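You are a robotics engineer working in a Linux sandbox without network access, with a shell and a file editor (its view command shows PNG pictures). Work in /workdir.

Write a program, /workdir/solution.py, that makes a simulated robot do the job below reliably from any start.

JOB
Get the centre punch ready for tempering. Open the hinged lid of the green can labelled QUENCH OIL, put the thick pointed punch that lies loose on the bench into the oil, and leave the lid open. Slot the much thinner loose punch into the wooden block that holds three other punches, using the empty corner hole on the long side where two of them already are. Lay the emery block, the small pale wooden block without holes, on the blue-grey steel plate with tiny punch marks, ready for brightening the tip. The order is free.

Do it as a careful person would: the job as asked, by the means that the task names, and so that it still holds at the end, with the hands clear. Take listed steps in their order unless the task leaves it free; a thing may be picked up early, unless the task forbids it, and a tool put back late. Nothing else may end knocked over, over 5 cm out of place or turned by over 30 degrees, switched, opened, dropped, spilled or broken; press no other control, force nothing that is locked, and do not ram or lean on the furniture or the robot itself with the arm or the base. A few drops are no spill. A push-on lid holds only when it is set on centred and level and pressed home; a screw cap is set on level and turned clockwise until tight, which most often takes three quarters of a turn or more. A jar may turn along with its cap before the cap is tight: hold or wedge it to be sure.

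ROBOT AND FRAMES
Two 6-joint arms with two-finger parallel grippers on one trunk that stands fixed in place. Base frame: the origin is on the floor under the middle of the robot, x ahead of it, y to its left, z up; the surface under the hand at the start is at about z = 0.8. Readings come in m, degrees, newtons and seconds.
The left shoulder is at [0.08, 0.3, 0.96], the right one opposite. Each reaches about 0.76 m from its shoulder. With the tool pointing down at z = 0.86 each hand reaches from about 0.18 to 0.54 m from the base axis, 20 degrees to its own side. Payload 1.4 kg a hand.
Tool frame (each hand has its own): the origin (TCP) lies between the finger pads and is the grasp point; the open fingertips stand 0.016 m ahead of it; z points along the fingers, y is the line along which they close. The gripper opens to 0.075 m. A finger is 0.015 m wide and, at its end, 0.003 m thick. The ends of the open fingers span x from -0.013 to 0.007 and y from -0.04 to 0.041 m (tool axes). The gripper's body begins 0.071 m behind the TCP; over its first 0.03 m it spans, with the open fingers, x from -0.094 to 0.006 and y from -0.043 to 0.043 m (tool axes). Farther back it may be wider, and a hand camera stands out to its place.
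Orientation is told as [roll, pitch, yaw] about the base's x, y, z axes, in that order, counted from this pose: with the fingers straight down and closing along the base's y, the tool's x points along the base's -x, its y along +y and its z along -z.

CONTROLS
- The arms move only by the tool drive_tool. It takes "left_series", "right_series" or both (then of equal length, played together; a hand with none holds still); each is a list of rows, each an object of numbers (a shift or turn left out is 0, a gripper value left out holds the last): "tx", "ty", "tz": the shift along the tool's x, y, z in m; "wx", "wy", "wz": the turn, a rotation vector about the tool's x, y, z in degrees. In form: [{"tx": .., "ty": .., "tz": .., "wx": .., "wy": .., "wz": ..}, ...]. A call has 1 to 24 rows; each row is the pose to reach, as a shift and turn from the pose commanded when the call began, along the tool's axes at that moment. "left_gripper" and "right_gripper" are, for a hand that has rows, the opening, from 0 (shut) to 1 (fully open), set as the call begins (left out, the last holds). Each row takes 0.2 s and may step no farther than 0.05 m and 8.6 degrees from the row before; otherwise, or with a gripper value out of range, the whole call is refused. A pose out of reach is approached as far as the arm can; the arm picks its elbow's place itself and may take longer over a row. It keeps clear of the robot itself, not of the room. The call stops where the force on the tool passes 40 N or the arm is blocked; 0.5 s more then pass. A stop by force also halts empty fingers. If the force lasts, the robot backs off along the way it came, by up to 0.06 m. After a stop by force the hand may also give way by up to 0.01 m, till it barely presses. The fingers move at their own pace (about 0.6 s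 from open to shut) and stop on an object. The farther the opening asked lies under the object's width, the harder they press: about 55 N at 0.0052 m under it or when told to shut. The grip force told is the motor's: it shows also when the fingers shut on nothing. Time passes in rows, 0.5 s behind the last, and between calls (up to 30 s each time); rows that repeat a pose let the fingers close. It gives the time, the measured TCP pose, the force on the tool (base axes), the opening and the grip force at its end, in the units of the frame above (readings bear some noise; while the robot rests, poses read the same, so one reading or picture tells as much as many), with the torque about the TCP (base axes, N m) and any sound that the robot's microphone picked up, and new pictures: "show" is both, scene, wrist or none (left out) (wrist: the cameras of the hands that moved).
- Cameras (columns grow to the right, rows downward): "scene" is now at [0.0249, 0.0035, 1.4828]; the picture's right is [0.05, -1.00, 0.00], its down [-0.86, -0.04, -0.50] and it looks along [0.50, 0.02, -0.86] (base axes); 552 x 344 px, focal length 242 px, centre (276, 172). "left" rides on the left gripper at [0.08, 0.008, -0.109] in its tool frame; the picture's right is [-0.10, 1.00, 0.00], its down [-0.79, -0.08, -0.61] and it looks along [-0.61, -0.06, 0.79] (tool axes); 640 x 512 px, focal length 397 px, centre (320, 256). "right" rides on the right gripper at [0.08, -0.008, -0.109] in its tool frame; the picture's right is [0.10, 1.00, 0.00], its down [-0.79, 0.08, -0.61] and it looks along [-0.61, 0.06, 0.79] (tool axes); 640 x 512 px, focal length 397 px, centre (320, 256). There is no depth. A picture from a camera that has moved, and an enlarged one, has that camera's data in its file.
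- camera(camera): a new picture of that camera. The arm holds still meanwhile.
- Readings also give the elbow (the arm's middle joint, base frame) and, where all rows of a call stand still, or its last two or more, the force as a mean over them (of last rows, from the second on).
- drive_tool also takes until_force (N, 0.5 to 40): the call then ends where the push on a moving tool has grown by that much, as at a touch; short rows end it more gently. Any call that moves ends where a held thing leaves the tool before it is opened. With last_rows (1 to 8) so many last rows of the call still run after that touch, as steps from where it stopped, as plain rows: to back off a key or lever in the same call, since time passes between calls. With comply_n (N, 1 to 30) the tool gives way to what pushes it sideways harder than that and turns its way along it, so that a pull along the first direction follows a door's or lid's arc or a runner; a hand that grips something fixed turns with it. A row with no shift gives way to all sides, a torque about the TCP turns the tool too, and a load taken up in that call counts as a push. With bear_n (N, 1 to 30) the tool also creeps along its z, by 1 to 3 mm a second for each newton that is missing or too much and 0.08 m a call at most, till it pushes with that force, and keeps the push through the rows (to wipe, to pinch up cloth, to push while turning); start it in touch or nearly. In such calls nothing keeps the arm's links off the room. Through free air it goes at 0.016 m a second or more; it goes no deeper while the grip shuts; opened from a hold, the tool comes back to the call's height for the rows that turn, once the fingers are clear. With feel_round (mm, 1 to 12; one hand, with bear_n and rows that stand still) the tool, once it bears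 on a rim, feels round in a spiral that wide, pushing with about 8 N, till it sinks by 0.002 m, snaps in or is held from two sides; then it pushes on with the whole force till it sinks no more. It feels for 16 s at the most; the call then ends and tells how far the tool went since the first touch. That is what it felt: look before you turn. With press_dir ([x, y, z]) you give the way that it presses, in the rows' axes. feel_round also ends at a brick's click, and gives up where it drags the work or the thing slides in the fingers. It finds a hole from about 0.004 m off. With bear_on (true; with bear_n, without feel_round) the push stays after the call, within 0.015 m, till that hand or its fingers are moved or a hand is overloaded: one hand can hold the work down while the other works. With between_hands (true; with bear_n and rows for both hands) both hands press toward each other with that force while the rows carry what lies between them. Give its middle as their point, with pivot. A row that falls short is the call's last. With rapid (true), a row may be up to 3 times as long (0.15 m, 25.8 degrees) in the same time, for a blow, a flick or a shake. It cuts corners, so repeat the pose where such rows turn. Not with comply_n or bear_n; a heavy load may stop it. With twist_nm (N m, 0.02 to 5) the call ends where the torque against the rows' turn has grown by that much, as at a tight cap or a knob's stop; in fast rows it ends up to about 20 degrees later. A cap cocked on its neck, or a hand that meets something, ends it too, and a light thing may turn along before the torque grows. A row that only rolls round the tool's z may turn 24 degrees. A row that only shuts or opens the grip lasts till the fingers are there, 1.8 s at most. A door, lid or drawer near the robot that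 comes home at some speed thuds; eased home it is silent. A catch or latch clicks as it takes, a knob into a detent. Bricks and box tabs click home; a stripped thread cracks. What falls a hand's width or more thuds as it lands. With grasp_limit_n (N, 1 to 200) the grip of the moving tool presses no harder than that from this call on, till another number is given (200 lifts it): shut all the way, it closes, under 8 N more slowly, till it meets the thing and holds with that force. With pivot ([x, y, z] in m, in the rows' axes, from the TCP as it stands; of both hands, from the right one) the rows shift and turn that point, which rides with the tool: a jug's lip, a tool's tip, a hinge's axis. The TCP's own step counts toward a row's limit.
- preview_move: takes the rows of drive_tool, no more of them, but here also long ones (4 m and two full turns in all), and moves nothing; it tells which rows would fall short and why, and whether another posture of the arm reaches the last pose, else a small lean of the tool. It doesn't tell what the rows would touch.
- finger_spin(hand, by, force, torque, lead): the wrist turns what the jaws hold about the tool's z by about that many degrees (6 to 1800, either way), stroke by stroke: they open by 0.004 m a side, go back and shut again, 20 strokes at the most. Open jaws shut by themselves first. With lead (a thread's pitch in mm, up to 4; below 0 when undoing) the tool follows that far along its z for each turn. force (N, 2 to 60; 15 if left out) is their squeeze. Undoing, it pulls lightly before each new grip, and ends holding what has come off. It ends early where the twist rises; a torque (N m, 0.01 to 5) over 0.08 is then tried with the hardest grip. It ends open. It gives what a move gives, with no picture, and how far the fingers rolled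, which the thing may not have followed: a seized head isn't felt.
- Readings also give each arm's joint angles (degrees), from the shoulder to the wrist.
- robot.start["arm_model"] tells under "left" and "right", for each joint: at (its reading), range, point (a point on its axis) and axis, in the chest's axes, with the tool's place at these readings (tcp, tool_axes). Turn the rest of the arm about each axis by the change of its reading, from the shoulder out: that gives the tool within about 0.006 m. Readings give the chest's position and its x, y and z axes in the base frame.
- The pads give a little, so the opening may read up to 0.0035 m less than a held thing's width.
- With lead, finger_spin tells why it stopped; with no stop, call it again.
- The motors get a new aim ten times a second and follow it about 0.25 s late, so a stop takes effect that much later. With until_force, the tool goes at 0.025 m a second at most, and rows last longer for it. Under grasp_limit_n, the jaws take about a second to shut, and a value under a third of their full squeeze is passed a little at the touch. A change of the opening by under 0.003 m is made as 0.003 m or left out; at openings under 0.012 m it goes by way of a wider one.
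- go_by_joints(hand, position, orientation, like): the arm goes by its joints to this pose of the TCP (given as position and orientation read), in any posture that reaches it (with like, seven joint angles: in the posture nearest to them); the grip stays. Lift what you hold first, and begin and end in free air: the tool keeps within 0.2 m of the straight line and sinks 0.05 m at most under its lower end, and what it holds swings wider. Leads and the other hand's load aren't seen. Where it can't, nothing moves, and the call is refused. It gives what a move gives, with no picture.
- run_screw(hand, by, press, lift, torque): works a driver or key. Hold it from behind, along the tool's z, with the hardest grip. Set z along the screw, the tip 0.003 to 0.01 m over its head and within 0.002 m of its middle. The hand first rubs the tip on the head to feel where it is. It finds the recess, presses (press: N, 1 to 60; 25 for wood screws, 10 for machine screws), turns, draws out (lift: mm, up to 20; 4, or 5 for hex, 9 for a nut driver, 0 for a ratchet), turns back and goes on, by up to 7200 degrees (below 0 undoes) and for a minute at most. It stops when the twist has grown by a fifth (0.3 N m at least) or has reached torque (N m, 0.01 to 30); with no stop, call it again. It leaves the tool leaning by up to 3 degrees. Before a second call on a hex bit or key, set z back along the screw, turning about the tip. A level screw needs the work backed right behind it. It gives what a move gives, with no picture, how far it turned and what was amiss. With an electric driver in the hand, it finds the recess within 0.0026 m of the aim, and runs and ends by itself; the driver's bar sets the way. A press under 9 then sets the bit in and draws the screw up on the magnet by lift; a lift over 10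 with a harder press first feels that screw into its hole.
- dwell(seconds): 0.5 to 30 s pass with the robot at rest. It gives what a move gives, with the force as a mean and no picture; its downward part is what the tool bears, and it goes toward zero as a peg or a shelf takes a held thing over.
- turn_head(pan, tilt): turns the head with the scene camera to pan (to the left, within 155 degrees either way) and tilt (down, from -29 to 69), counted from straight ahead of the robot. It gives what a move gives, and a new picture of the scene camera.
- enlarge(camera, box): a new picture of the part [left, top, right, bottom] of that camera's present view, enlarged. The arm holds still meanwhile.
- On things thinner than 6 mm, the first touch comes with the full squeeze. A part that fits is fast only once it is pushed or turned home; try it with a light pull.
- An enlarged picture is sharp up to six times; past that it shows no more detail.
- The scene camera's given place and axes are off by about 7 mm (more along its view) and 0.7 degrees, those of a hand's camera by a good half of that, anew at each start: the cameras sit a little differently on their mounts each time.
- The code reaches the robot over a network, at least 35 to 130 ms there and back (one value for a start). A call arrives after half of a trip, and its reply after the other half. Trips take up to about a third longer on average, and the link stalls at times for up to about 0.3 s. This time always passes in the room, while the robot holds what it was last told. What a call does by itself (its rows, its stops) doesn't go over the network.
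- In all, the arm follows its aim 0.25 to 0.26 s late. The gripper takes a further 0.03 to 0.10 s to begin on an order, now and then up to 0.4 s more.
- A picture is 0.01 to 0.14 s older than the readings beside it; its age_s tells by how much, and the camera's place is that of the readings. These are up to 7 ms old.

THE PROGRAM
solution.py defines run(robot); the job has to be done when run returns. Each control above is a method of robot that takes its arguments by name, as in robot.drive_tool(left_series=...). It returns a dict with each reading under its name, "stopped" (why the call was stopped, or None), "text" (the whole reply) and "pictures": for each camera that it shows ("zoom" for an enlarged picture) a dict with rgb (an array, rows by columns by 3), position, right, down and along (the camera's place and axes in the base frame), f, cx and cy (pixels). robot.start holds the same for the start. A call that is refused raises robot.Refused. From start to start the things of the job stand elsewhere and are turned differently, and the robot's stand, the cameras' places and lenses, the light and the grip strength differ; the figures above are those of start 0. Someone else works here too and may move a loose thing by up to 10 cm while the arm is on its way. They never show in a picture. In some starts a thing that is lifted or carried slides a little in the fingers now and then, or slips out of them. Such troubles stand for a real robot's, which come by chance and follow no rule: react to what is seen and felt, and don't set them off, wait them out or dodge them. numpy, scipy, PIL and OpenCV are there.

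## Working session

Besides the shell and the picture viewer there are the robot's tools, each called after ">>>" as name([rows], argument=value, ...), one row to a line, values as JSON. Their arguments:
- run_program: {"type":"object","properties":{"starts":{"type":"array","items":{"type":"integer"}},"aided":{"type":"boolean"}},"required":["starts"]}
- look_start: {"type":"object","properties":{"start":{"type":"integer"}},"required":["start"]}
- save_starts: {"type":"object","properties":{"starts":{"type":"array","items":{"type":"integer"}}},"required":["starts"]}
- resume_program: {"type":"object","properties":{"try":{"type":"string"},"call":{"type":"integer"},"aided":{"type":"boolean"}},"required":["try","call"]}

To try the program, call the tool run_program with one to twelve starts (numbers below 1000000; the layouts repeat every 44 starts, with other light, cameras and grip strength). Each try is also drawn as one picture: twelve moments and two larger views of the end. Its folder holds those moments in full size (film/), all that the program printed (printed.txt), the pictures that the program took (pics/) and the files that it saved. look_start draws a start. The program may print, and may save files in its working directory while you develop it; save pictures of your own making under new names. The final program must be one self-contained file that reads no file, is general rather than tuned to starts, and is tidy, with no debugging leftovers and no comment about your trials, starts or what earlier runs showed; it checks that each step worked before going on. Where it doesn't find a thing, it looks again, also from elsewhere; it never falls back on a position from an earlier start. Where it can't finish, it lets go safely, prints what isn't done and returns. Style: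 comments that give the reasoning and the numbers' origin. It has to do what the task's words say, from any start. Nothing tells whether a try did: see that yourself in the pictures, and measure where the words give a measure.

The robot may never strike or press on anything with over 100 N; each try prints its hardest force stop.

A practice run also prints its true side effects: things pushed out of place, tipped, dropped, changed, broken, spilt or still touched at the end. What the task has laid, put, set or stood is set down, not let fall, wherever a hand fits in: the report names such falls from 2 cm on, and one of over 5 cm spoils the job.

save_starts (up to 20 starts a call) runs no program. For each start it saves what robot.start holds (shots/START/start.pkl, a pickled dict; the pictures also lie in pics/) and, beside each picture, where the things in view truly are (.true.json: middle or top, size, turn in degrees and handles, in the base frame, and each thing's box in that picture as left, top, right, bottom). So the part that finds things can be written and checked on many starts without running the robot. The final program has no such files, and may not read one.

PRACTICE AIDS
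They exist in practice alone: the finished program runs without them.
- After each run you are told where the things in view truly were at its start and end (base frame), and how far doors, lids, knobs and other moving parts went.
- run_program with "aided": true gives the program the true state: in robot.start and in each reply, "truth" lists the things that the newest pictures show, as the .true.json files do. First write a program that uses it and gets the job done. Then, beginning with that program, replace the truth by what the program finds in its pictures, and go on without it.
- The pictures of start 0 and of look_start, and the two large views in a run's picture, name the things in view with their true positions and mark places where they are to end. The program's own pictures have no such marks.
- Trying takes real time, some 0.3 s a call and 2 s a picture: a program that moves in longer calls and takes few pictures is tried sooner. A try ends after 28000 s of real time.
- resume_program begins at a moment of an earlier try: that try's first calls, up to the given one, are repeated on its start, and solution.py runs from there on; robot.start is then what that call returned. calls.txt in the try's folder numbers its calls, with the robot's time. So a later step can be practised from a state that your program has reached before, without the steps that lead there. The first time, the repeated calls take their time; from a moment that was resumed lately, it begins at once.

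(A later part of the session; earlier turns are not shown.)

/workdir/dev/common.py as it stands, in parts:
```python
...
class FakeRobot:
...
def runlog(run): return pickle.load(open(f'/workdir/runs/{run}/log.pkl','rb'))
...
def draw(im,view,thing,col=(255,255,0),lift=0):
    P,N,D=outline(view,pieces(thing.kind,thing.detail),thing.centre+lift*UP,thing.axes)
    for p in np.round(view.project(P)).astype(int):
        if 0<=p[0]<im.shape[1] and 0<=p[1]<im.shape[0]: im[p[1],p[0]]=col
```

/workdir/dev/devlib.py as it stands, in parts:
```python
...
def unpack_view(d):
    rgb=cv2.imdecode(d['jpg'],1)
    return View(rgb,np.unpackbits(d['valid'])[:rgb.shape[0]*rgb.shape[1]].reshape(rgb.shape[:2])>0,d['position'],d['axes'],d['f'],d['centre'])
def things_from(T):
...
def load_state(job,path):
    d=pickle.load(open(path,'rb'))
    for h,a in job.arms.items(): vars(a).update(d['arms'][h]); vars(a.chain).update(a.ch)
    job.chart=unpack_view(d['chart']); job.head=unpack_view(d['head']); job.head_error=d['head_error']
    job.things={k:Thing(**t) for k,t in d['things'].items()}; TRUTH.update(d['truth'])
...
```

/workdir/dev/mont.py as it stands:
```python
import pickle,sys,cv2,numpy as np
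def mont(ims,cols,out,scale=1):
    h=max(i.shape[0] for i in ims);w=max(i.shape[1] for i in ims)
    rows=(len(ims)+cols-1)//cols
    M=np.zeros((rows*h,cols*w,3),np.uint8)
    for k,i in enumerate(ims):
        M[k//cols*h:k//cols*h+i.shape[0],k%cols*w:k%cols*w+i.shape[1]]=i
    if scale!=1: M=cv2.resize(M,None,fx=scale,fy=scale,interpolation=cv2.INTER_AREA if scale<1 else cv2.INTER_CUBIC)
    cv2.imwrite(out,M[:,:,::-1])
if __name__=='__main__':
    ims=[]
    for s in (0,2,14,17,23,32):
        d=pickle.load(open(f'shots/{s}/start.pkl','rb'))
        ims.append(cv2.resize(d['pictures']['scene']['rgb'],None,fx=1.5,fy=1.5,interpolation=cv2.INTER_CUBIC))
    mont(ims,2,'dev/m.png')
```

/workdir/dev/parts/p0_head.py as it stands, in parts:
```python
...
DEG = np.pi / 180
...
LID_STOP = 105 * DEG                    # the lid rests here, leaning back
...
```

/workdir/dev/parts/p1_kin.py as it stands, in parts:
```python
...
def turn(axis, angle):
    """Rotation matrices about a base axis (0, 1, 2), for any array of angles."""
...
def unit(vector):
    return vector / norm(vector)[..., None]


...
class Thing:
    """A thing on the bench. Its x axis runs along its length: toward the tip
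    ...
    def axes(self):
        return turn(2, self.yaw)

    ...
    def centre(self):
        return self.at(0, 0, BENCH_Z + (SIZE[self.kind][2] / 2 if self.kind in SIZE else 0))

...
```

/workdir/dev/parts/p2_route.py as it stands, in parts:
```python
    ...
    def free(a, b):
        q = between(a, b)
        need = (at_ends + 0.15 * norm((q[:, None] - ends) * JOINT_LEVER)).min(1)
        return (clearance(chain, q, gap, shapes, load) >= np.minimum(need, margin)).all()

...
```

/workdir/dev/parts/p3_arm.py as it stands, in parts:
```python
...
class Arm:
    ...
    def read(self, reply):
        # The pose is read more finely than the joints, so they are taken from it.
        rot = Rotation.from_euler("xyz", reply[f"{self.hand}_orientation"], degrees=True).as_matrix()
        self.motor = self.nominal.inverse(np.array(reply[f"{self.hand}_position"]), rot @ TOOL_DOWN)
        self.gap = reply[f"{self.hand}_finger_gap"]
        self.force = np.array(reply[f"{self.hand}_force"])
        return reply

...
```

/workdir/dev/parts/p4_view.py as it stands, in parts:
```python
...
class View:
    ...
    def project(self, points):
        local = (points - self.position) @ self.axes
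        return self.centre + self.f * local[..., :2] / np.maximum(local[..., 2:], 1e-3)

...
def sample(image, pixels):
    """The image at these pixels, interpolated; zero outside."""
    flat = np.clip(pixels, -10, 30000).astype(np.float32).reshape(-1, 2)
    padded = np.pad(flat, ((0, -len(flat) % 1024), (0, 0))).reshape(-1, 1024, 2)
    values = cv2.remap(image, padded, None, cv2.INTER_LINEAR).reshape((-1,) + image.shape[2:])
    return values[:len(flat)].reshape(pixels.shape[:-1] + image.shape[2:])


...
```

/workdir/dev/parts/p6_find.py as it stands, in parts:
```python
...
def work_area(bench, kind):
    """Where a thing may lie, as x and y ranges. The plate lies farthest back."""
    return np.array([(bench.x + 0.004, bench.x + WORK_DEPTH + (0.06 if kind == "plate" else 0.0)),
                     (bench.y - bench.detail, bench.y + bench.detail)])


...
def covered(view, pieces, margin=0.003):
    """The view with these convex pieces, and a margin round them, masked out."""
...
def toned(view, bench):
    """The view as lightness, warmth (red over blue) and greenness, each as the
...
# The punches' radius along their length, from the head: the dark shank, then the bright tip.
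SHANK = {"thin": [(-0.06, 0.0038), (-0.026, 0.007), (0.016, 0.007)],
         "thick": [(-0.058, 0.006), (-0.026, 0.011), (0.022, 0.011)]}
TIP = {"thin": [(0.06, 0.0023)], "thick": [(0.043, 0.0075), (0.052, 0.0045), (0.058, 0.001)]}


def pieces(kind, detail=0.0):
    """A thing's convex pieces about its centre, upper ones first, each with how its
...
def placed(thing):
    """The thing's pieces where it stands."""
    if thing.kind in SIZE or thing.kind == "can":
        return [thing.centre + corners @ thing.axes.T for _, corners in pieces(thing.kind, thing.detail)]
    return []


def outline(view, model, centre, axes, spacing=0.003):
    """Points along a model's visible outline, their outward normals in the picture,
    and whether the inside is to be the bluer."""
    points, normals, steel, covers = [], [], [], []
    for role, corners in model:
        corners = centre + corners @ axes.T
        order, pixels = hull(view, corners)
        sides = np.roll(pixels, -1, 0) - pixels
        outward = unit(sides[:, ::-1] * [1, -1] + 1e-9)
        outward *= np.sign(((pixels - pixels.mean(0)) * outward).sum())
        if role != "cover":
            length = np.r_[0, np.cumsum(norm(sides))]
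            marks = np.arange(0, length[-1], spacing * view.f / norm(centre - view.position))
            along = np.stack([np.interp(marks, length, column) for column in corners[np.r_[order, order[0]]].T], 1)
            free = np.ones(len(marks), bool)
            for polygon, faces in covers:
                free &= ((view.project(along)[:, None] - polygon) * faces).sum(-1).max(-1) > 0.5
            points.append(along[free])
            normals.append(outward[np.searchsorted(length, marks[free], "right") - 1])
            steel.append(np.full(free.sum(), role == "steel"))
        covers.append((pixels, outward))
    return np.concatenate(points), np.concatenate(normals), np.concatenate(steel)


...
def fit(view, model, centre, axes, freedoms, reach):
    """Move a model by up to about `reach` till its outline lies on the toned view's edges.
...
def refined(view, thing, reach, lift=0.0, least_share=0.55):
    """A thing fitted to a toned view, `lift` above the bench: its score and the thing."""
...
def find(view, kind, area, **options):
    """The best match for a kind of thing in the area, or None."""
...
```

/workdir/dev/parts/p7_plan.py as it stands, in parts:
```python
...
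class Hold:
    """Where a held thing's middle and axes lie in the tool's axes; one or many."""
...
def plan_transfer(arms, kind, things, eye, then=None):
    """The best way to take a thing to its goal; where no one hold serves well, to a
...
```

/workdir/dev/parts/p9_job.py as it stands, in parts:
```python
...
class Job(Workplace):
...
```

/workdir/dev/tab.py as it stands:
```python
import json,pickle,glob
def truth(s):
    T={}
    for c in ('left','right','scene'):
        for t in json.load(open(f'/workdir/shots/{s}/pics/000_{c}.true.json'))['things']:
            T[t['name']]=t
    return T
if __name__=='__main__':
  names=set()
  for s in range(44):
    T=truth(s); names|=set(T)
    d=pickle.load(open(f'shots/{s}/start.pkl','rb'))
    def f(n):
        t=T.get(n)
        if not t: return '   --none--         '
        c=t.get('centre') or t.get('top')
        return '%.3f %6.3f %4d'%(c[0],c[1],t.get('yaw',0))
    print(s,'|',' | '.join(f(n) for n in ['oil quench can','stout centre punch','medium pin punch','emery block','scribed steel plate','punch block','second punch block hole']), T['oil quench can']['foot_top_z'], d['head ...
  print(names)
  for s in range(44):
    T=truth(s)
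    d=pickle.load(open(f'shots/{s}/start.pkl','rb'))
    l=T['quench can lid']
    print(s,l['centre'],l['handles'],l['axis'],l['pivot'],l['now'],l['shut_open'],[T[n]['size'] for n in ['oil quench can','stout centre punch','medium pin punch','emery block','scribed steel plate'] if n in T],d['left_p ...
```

View /tmp/a.png

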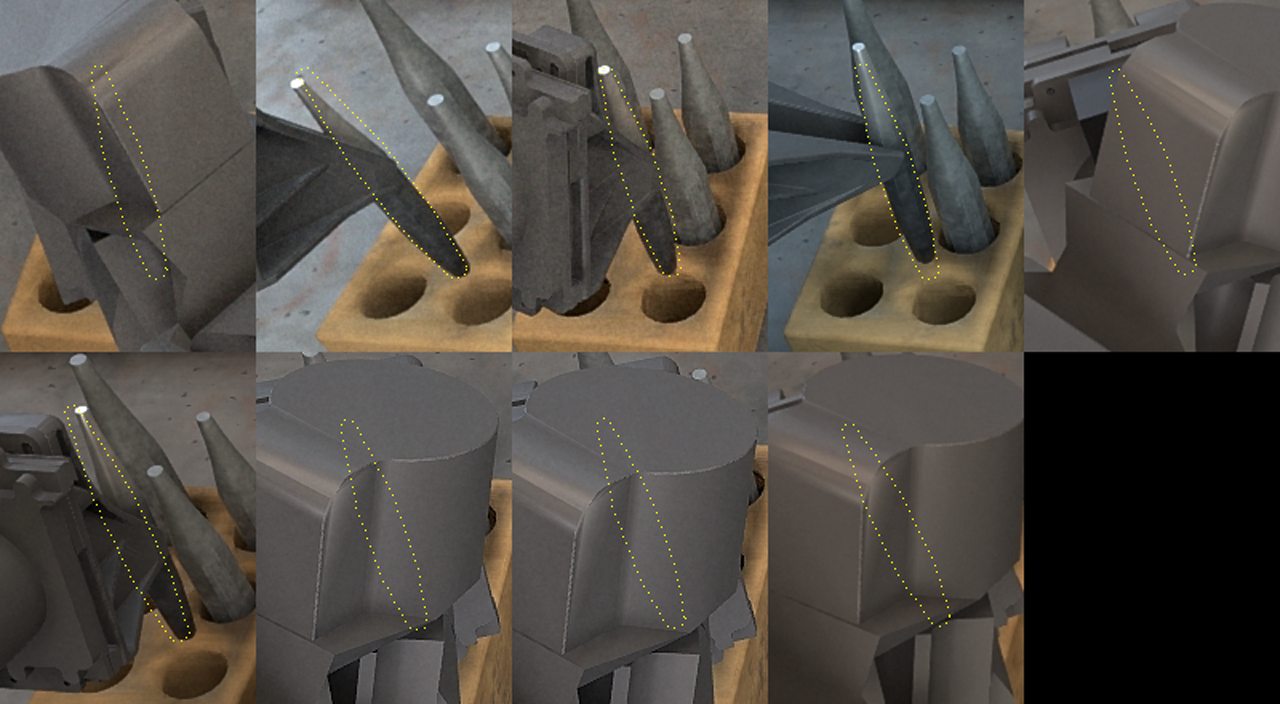

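```bash
cd /workdir/dev; grep -h 'rack' ../runs/018_start4/notes.txt | grep -v survey | tr '\n' ';'; echo; for s in 1 3 5 14 18 26 32; do grep -h 'survey' ../runs/018_start$s/notes.txt | head -1 | cut -c1-130;  grep -h 'confirm rack\|find rack' ../runs/018_start$s/notes.txt | awk '{printf "%s ", $4}'; echo; done; cat > t36.py <<'E'
from common import *
ims=[]
for run,k in (('018_start4',1),('018_start4',-2),('018_start1',1),('018_start5',1)):
    e=[e for e in runlog(run) if e[0]=='overview'][k]; v=unpack_view(e[1]); r=Thing(**e[3]['rack']); im=v.rgb.copy(); draw(im,v,r)
    m=v.project(r.centre).astype(int); ims.append(im[m[1]-170:m[1]+130,m[0]-130:m[0]+130])
mont(ims,4,'/tmp/a.png',1.4)
E
python3 t36.py
```

```text
21 find rack 0.941 [0.487 0.251 0.529];86 confirm rack 0.723 [0.4 12.2] 0.2;124 confirm rack 0.718 [0.0 0.0] 0;160 confirm rack 0.713 [0.0 0.0] 0;184 confirm rack 0.714 [3.1 0.0] 0;222 confirm rack 0.715 [-3.5 0.0] 0.344;264 confirm rack 0.955 [-13.7 -0.3] -0.344;300 confirm rack 0.873 [-0.0 -0.0] 0;
86 survey [] off [  8. -19.] can -3,-3,-1 rack 3,3,-2 emery -11,4,-1 plate -9,-3,-1 thick -7,5,-2 thin -1,8,-2
0.935 0.913 0.929 0.855 0.857 0.855 
89 survey ['lid'] off [-3.  3.] can 2,-0,1 rack -2,0,1 emery 7,-0,1 plate 5,3,1 thick 5,-0,1 thin 1,0,1
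0.935 0.608 0.934 0.932 0.857 0.861 0.859 0.86 0.861 
85 survey [] off [-7.  6.] can 2,1,0 rack -2,-1,1 emery 8,-0,1 plate 5,3,1 thick 6,-2,1 thin 2,1,0
0.934 0.933 0.933 0.833 0.836 0.833 
80 survey [] off [ 5. -5.] can 6,0,-0 rack -6,-0,-1 emery 4,-0,-1 plate 5,-1,-0 thick 5,2,-0 thin 8,2,-1
0.91 0.687 0.895 0.776 0.772 0.764 0.776 0.771 0.771 0.77 0.765 
88 survey [] off [-5.  5.] can -6,-0,-0 rack 6,0,0 emery -8,-3,1 plate -6,-1,1 thick -7,0,0 thin -12,-2,0
0.939 0.745 0.938 0.941 0.94 0.933 0.87 
83 survey [] off [ 2. -3.] can -0,-0,-1 rack 0,0,0 emery -1,-0,0 plate -0,0,0 thick -1,-0,1 thin 4,2,-0
0.933 0.635 0.948 0.948 0.874 0.873 0.872 0.874 
82 survey [] off [ 4. -1.] can -0,1,-0 rack 0,-1,-1 emery -2,1,-1 plate -0,-1,-0 thick -1,1,-1 thin 2,4,-0
0.929 0.923 0.926 0.84 0.846 0.846 
```

View /tmp/a.png

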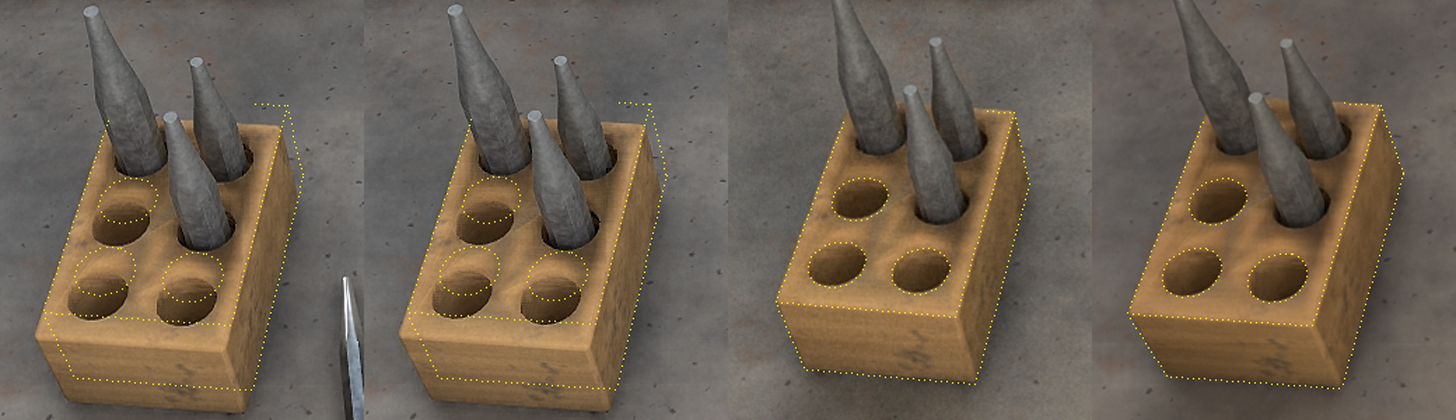

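```bash
cd /workdir/runs; for s in 1 3 4 5 14 18 26 32; do echo -n "$s: "; grep -h '^[0-9]* lid' 018_start$s/notes.txt | awk '{printf "%s/%s/%s/%.1f ", $3,$4,$5,$6}'; echo; done; sed -n '/prepared/,/^101 TR/p' 018_start3/notes.txt | cut -c1-140; grep -B3 'TROUBLE the emery is not' 018_start{3,26}/notes.txt | cut -c1-160; grep -h 'confirm can' 018*/notes.txt | awk '{printf "%s ", $4}'
```

```text
1: 0.621/0.299/90/-0.2 0.605/0.295/87/-0.2 0.61/0.3/90/-0.2 0.411/0.548/105/-1.0 0.483/0.537/105/-1.3 
3: 0/0.387/78/-0.2 0/0.585/90/-0.1 0/0.39/84/-0.1 0.562/0/75/-0.1 0/0.385/78/-0.2 0.564/0/75/-0.1 0/0.465/105/-0.7 0/0.466/105/-0.7 0/0.467/105/-0.7 0/0.468/105/-0.7 
4: 0/0.303/75/-0.2 0.603/0/75/-0.2 0/0.282/90/-0.2 0.612/0/75/-0.2 0/0.256/84/-0.2 0.608/0/75/-0.2 0/0.532/96/-0.7 0/0.587/99/-0.7 0/0.565/99/-0.7 0/0.572/96/-0.7 
5: 0/0.256/78/-0.2 0.597/0/75/-0.2 0/0.259/78/-0.2 0.608/0.426/75/-0.3 0/0.261/78/-0.2 0.613/0.431/75/-0.3 0/0.476/105/-0.8 0/0.478/105/-0.8 
14: 0.651/0.374/81/-0.1 0.657/0.372/81/-0.1 0.651/0.369/87/-0.1 0.341/0.54/105/-0.7 0.346/0.549/105/-0.7 0.34/0.536/105/-0.7 0.339/0.543/105/-0.7 0.359/0.547/105/-0.7 0.342/0.536/105/-0.7 0.34/0.544/105/-0.7 
18: 0.657/0.29/78/-0.2 0.655/0.285/78/-0.2 0.648/0.287/81/-0.2 0.345/0.573/96/-1.0 0.572/0.557/99/-1.7 0.582/0.564/99/-1.8 
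26: 0.608/0.196/102/-0.2 0.605/0.185/93/-0.2 0.612/0.185/93/-0.2 0.241/0.459/105/-1.1 0.566/0.463/105/-1.9 0.569/0.462/105/-1.9 
32: 0.59/0.206/105/-0.2 0.59/0.217/105/-0.2 0.589/0.213/105/-0.2 0.206/0.544/105/-1.1 0.349/0.547/105/-2.3 
74 prepared 
86 confirm can 0.67 [3.2 20.0] 0.839
86 lid 0 0.387 78 -0.167
89 sight left 78 [0.2 1.1 0.2]
89 lid 0 0.585 90 -0.102
89 confirm rack 0.608 [-0.0 4.4] 0.749
89 find rack 0.934 [0.475 0.263 0.969]
89 find emery 0.942 [0.446 -0.27 77.1]
89 find plate 0.823 [0.657 -0.144 95.7]
89 find thick 0.864 [0.374 -0.0739 -57.8]
89 find thin 0.746 [0.339 0.218 -143.6]
89 survey ['lid'] off [-3.  3.] can 2,-0,1 rack -2,0,1 emery 7,-0,1 plate 5,3,1 thick 5,-0,1 thin 1,0,1
89 plan emery right 1.85 True
97 sight right 128 [0.2 1.2 0.1]
97 confirm emery 1.05 [1.2 3.4] 0
100 take emery right [-3.9 -4.8 -12.9] 0.072
101 TROUBLE the fingers did not get down to the emery
018_start3/notes.txt-216 plan emery right 2.64 True
018_start3/notes.txt-220 sight right 154 [-0.0 1.1 -0.2]
018_start3/notes.txt-220 confirm emery 0 [1.0 2.2] -0.224
018_start3/notes.txt:220 TROUBLE the emery is not where it was
--
018_start26/notes.txt-83 plan emery right 3.13 True
018_start26/notes.txt-86 sight right 195 [0.4 -1.3 0.7]
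018_start26/notes.txt-86 confirm emery 0 [0.7 -1.5] 0.201
018_start26/notes.txt:86 TROUBLE the emery is not where it was
0.835 0.836 0.833 0 0.757 0.771 0.837 0.843 0.843 0 0.833 0.83 0.833 0.832 0.834 0.827 0.83 0.75 0.77 0.768 0.702 0.734 0.745 0.789 0.789 0.789 0.704 0.715 0.718 0.67 0.777 0.833 0 0.799 0.804 0.804 0.804 0.842 0.845 0.846 0 0.709 0.723 0.862 0.894 0.896 0 0.781 0.843 0.823 0.825 0.854 0.848 0.847 0 0.8 0.811 
```

View /workdir/runs/018_start14/film.png

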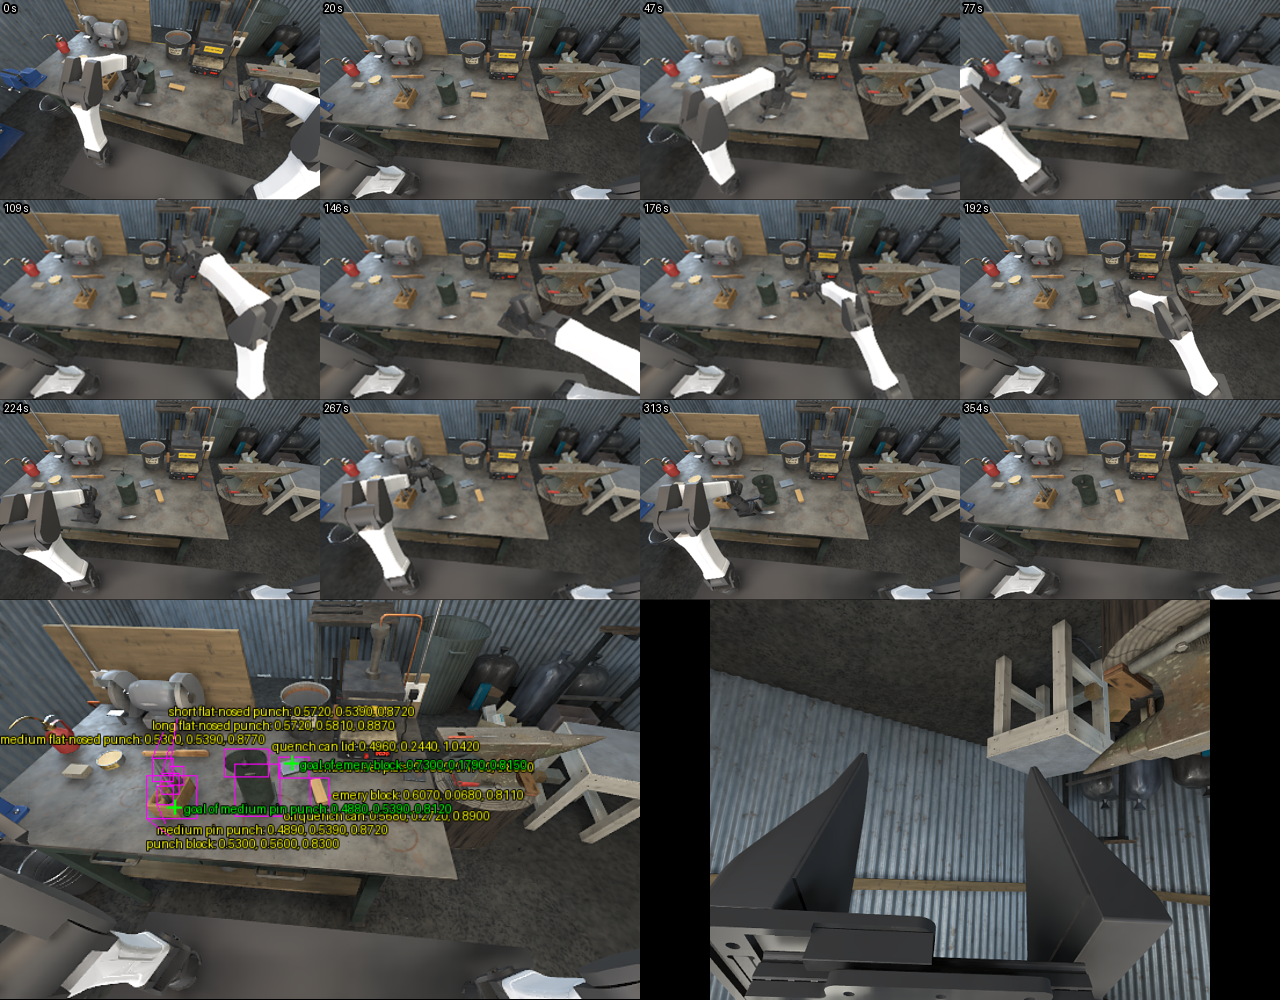

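```bash
cd /workdir/dev; cat > t37.py <<'E'
from common import *
job=Job(FakeRobot(14)); load_state(job,'../runs/018_start14/state.pkl'); L=runlog('018_start14')
O=[e for e in L if e[0]=='overview']
for k in (2,-1):
  W={k:Thing(**t) for k,t in O[k][3].items()}
  for lid in (0,LID_STOP):
    W['can'].detail=lid; t=time.time(); T=plan_transfer(job.arms.values(),'emery',W,job.head.position)
    print(k,lid,T.cost,T.arm and T.arm.hand,T.berth and T.berth.final,W['emery'],time.time()-t)
E
python3 t37.py; grep 'plan emery' ../runs/018_start14/notes.txt
```

```text
2 0 3.060595333456898 left True Thing(kind='emery', x=np.float64(0.6166198736012037), y=np.float64(0.06420997148822388), yaw=np.float64(0.3342507387547135), detail=0.0) 0.3101935386657715
2 1.8325957145940461 inf None None Thing(kind='emery', x=np.float64(0.6166198736012037), y=np.float64(0.06420997148822388), yaw=np.float64(0.3342507387547135), detail=0.0) 0.9375922679901123
-1 0 3.0605953334569103 left True Thing(kind='emery', x=np.float64(0.6163196542417606), y=np.float64(0.06390975212878036), yaw=np.float64(0.3402507387547135), detail=0.0) 0.2912781238555908
-1 1.8325957145940461 inf None None Thing(kind='emery', x=np.float64(0.6163196542417606), y=np.float64(0.06390975212878036), yaw=np.float64(0.3402507387547135), detail=0.0) 0.7592253684997559
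80 plan emery right 10.1 False
```

```bash
cd /workdir/dev; cat > t38.py <<'E'
from common import *
from multiprocessing import Pool
def one(run):
    L=runlog(run); e=[e for e in L if e[0]=='overview'][0]; v=unpack_view(e[1]); T=things_from(e[2]); bench=Thing(**e[3]['bench']); tv=toned(v,bench)
    W={}
    for k in ('can','rack','emery','plate','thick','thin'):
        f=find(covered(tv,[p for t in W.values() for p in placed(t)]),k,work_area(bench,k))
        if f: W[k]=f
    ks=[k for k in('rack','emery','plate','can') if k in W]
    A=np.array([T[k].centre[:2] for k in ks]); B=np.array([W[k].centre[:2] for k in ks]); M=cv2.estimateAffinePartial2D(A*1e3,B*1e3,method=cv2.LMEDS)[0]
    a=A@[1,1j]; b=B@[1,1j]; c=np.linalg.lstsq(np.c_[a,a*0+1],b,rcond=None)[0]
    def er(t,T=T):
        z=(T[t.kind].centre[:2]@[1,1j])*c[0]+c[1]; return ((t.centre[:2]-[z.real,z.imag])@t.axes[:2,:2]*1e3).round(0)
    out=[(k,'head',*er(W[k]),refined(tv,W[k],0.003)[0]) for k in('thin','thick') if k in W]
    for n,e in enumerate(L):
        if e[0]!='look': continue
        nxt=next((x for x in L[n+1:] if x[0] in('hold','overview','look')),None)
        if not nxt or nxt[0]!='hold' or nxt[5]=='emery': continue
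        kind=nxt[5]; hv=toned(unpack_view(e[2]),bench); K={k:Thing(**t) for k,t in e[4].items()}
        sc,seen=refined(covered(hv,[p for k in('can','rack') for p in placed(K[k])]),K[kind],0.009,least_share=0.3)
        out.append((kind,'hand',*er(seen,things_from(e[3])),sc))
    return out
runs=[os.path.basename(r) for r in sorted(glob.glob('../runs/01[6789]_start*'))]
with Pool(2) as p: R=sum(p.map(one,runs),[])
for k in('thin','thick'):
    for w in('head','hand'):
        a=np.array([r[2:] for r in R if r[:2]==(k,w)]); print(k,w,'along',a[:,0].astype(int),'across sd %.1f'%a[:,1].std(),'score',a[:,2].min().round(2),a[:,2].mean().round(2))
E
python3 t38.py; python3 - <<'E'
p='/workdir/dev/parts/p6_find.py'; s=open(p).read()
s=s.replace('''steel.append(np.full(free.sum(), role == "steel"))''','''steel.append((role == "steel") & ((along[free] - centre) @ axes[:, 0] < POLISHED_FROM))''')
s=s.replace('''(0.058, 0.001)]}
''','''(0.058, 0.001)]}
POLISHED_FROM = 0.03    # beyond this the steel mirrors the room, whatever its colour
''')
open(p,'w').write(s)
E
python3 t38.py
```

```text
thin head along [-3 -3 -5 -2 -2 -4 -1 -2 -5 -3 -3 -4 -4] across sd 0.8 score 0.66 0.8
thin hand along [ -7  -5  -1   0  -3   0   0  -1  -5 -14  -1  -2   1   0  -1  -2] across sd 1.2 score 0.6 0.82
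thick head along [-2 -1 -1  0 -1 -1 -2 -1 -1 -1  0 -1 -1] across sd 1.3 score 0.82 0.86
thick hand along [ 0 -1 -1  0 -1 -1  1  0  0 -1  0] across sd 0.4 score 0.69 0.87
thin head along [-1 -2 -3 -3 -3 -5 -2  0 -3 -2 -1 -4 -4] across sd 0.6 score 0.72 0.81
thin hand along [ -7  -6  -1  -2  -3  -1  -2  -1  -2 -14   0  -6  -1  -1  -4  -2] across sd 0.9 score 0.64 0.83
thick head along [-2 -1  0 -1 -1 -1 -1 -1  0 -1  0 -1 -2] across sd 1.3 score 0.82 0.87
thick hand along [ 0 -1 -1  0 -1 -1  1  0  1 -1  0] across sd 0.4 score 0.69 0.87
```

```bash
cd /workdir/dev; cat > t39.py <<'E'
from common import *
ims=[]
for run in sorted(glob.glob('../runs/01[78]_start*')):
    L=runlog(os.path.basename(run))
    for n,e in enumerate(L):
        if e[0]!='look': continue
        nxt=next((x for x in L[n+1:] if x[0] in('hold','overview','look')),None)
        if not nxt or nxt[0]!='hold' or nxt[5]!=sys.argv[1]: continue
        kind=nxt[5]; v=unpack_view(e[2]); K={k:Thing(**t) for k,t in e[4].items()}
        sc,t=refined(toned(v,K['bench']),K[kind],0.009,least_share=0.9)
        if sc<0.8: continue
        u,w=np.meshgrid(np.arange(-0.07,0.07,0.0001),np.arange(-0.013,0.013,0.0001))
        ax=t.axes[:,0]; side=unit(np.cross(ax,v.position-t.centre))
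        im=sample(v.rgb,v.project(t.centre+u[...,None]*ax+w[...,None]*side)).copy(); im=np.clip(im*1.5,0,255).astype(np.uint8)
        prof=SHANK[kind]+TIP[kind]
        for x in np.arange(-0.06,0.0601,0.002):
            r=np.interp(x,*np.array(prof).T)
            for s in(1,-1): cv2.circle(im,(int((x+0.07)*1e4),int((s*r+0.013)*1e4)),1,(255,255,0),-1)
        ims.append(im)
mont(ims[:6],1,'/tmp/a.png',0.8)
E
python3 t39.py thin
```

```text
(no output)
```

View /tmp/a.png

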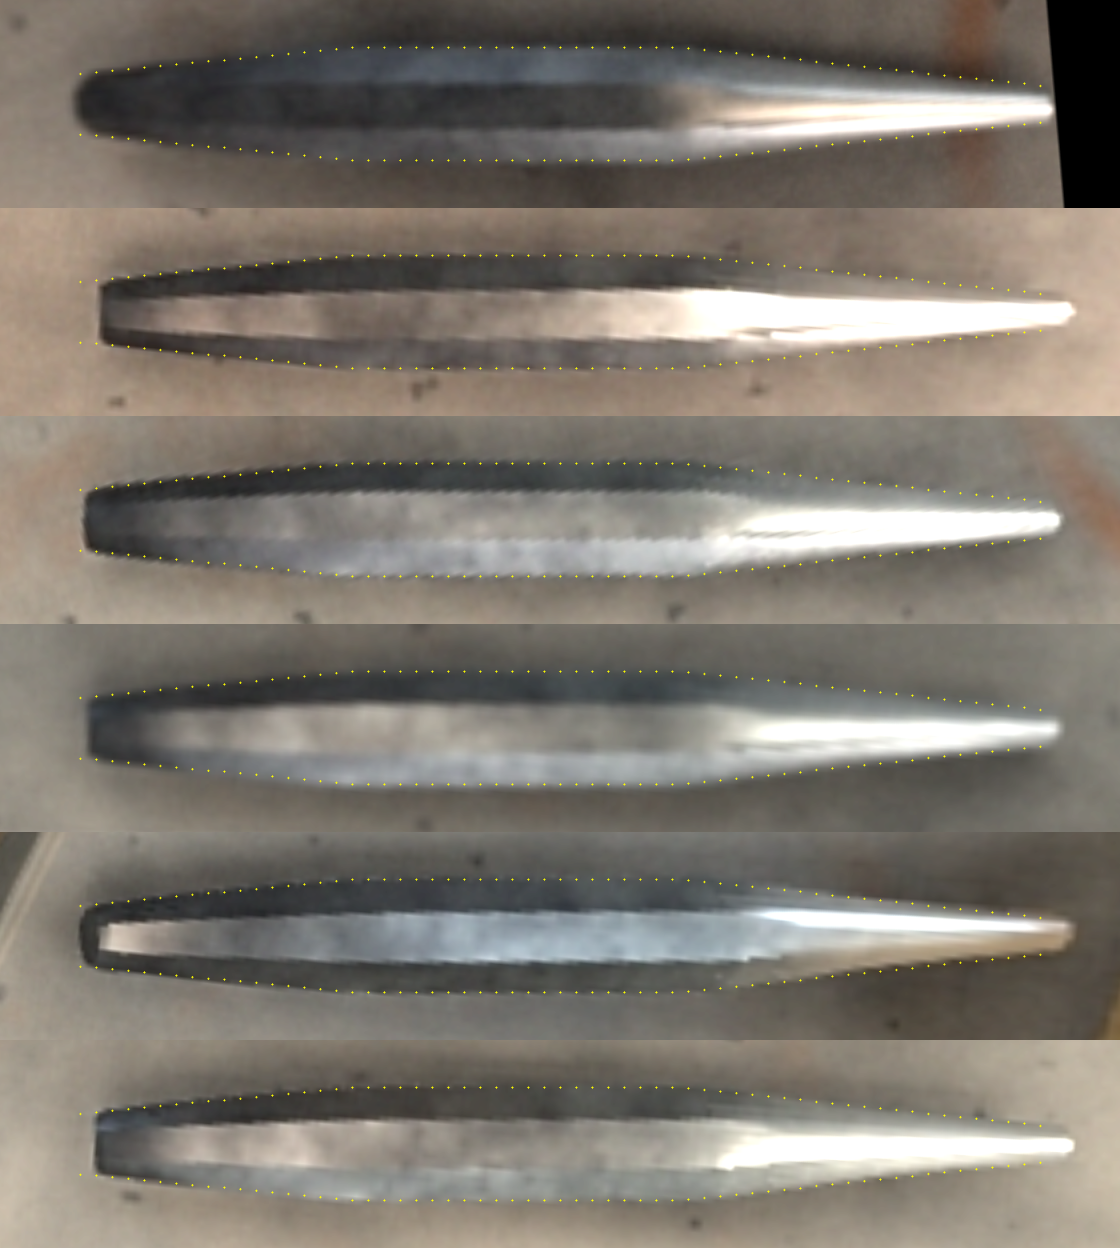

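```bash
cd /workdir/dev; sed -i 's/"thin": \[(-0.06, 0.0038), (-0.026, 0.007), (0.016, 0.007)\]/"thin": [(-0.06, 0.0036), (-0.028, 0.007), (0.014, 0.007)]/; s/"thin": \[(0.06, 0.0023)\]/"thin": [(0.06, 0.0018)]/' parts/p6_find.py; python3 t38.py | grep thin; cat > t40.py <<'E'
from common import *
from multiprocessing import Pool
def holds():
    for run in sorted(glob.glob('../runs/01[89]_start*')+glob.glob('../runs/02*_start*')):
        for e in runlog(os.path.basename(run)):
            if e[0]=='hold': yield run[-11:],e
def prep(e):
    _,hand,v,T,(pos,rot),kind,c,ax,tag,head,W=e
    return toned(unpack_view(v),Thing(**W['bench'])),Hold(kind,c,ax),pos,rot,tag
if __name__=='__main__':
  R={}
  for run,e in holds():
    v,h,pos,rot,tag=prep(e); model=[("edge",c) for _,c in pieces(h.kind)]
    o=[]
    for dx,dz,a in((0,0,0),(0.04,0,0),(-0.04,0,0),(0,0.006,0),(0,-0.006,0),(0,0,10),(0,0,-10),(0,0,20),(0,0,-20)):
        A=rot@turn(1,a*DEG)@h.axes; C=pos+rot@(turn(1,a*DEG)@h.centre)+A[:,0]*dx+A[:,2]*dz
        fr=np.array([[*A[:,0],0,0,0],[*0.2*rot[:,1],0,0,0]])
        c,ax,s,sh=fit(v,model,C,A,fr,0.006); o.append(s)
    R.setdefault((h.kind,tag),[]).append(o)
  for k,o in sorted(R.items()): o=np.array(o); print(k,len(o),'true min %.2f'%o[:,0].min(),'mean',o.mean(0).round(2),'max',o.max(0).round(2)[1:])
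E
python3 t40.py
```

```text
thin head along [-2 -3 -2 -1 -4 -4 -1 -2  1  0 -1 -3 -4] across sd 0.6 score 0.73 0.83
thin hand along [ -2  -1   0   0  -2   0   0  -1  -2 -13  -1  -2   0  -1  -1  -3] across sd 0.8 score 0.64 0.84
('emery', 'entry') 8 true min 0.33 mean [0.47 0.27 0.3  0.36 0.32 0.39 0.38 0.33 0.34] max [0.37 0.37 0.42 0.47 0.54 0.49 0.43 0.46]
('emery', 'grip') 8 true min 0.37 mean [0.49 0.29 0.29 0.39 0.35 0.4  0.41 0.35 0.39] max [0.39 0.38 0.49 0.46 0.52 0.49 0.42 0.43]
('emery', 'lift') 8 true min 0.37 mean [0.47 0.28 0.33 0.41 0.31 0.4  0.39 0.32 0.37] max [0.41 0.44 0.47 0.43 0.55 0.47 0.42 0.44]
('thick', 'entry') 8 true min 0.48 mean [0.57 0.44 0.35 0.53 0.47 0.53 0.47 0.46 0.42] max [0.49 0.4  0.65 0.54 0.63 0.54 0.59 0.46]
('thick', 'grip') 8 true min 0.44 mean [0.52 0.33 0.31 0.49 0.43 0.48 0.44 0.42 0.45] max [0.47 0.35 0.59 0.47 0.56 0.5  0.49 0.49]
('thick', 'lift') 8 true min 0.42 mean [0.48 0.32 0.33 0.47 0.42 0.47 0.44 0.4  0.43] max [0.55 0.38 0.56 0.48 0.55 0.53 0.45 0.51]
('thin', 'entry') 12 true min 0.39 mean [0.62 0.4  0.42 0.61 0.58 0.58 0.59 0.52 0.53] max [0.46 0.5  0.68 0.64 0.66 0.66 0.6  0.59]
('thin', 'grip') 11 true min 0.46 mean [0.55 0.36 0.37 0.51 0.5  0.49 0.5  0.45 0.44] max [0.42 0.45 0.57 0.54 0.53 0.55 0.49 0.49]
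('thin', 'lift') 11 true min 0.45 mean [0.6  0.38 0.38 0.57 0.54 0.53 0.54 0.47 0.5 ] max [0.48 0.5  0.64 0.59 0.61 0.6  0.56 0.57]
```

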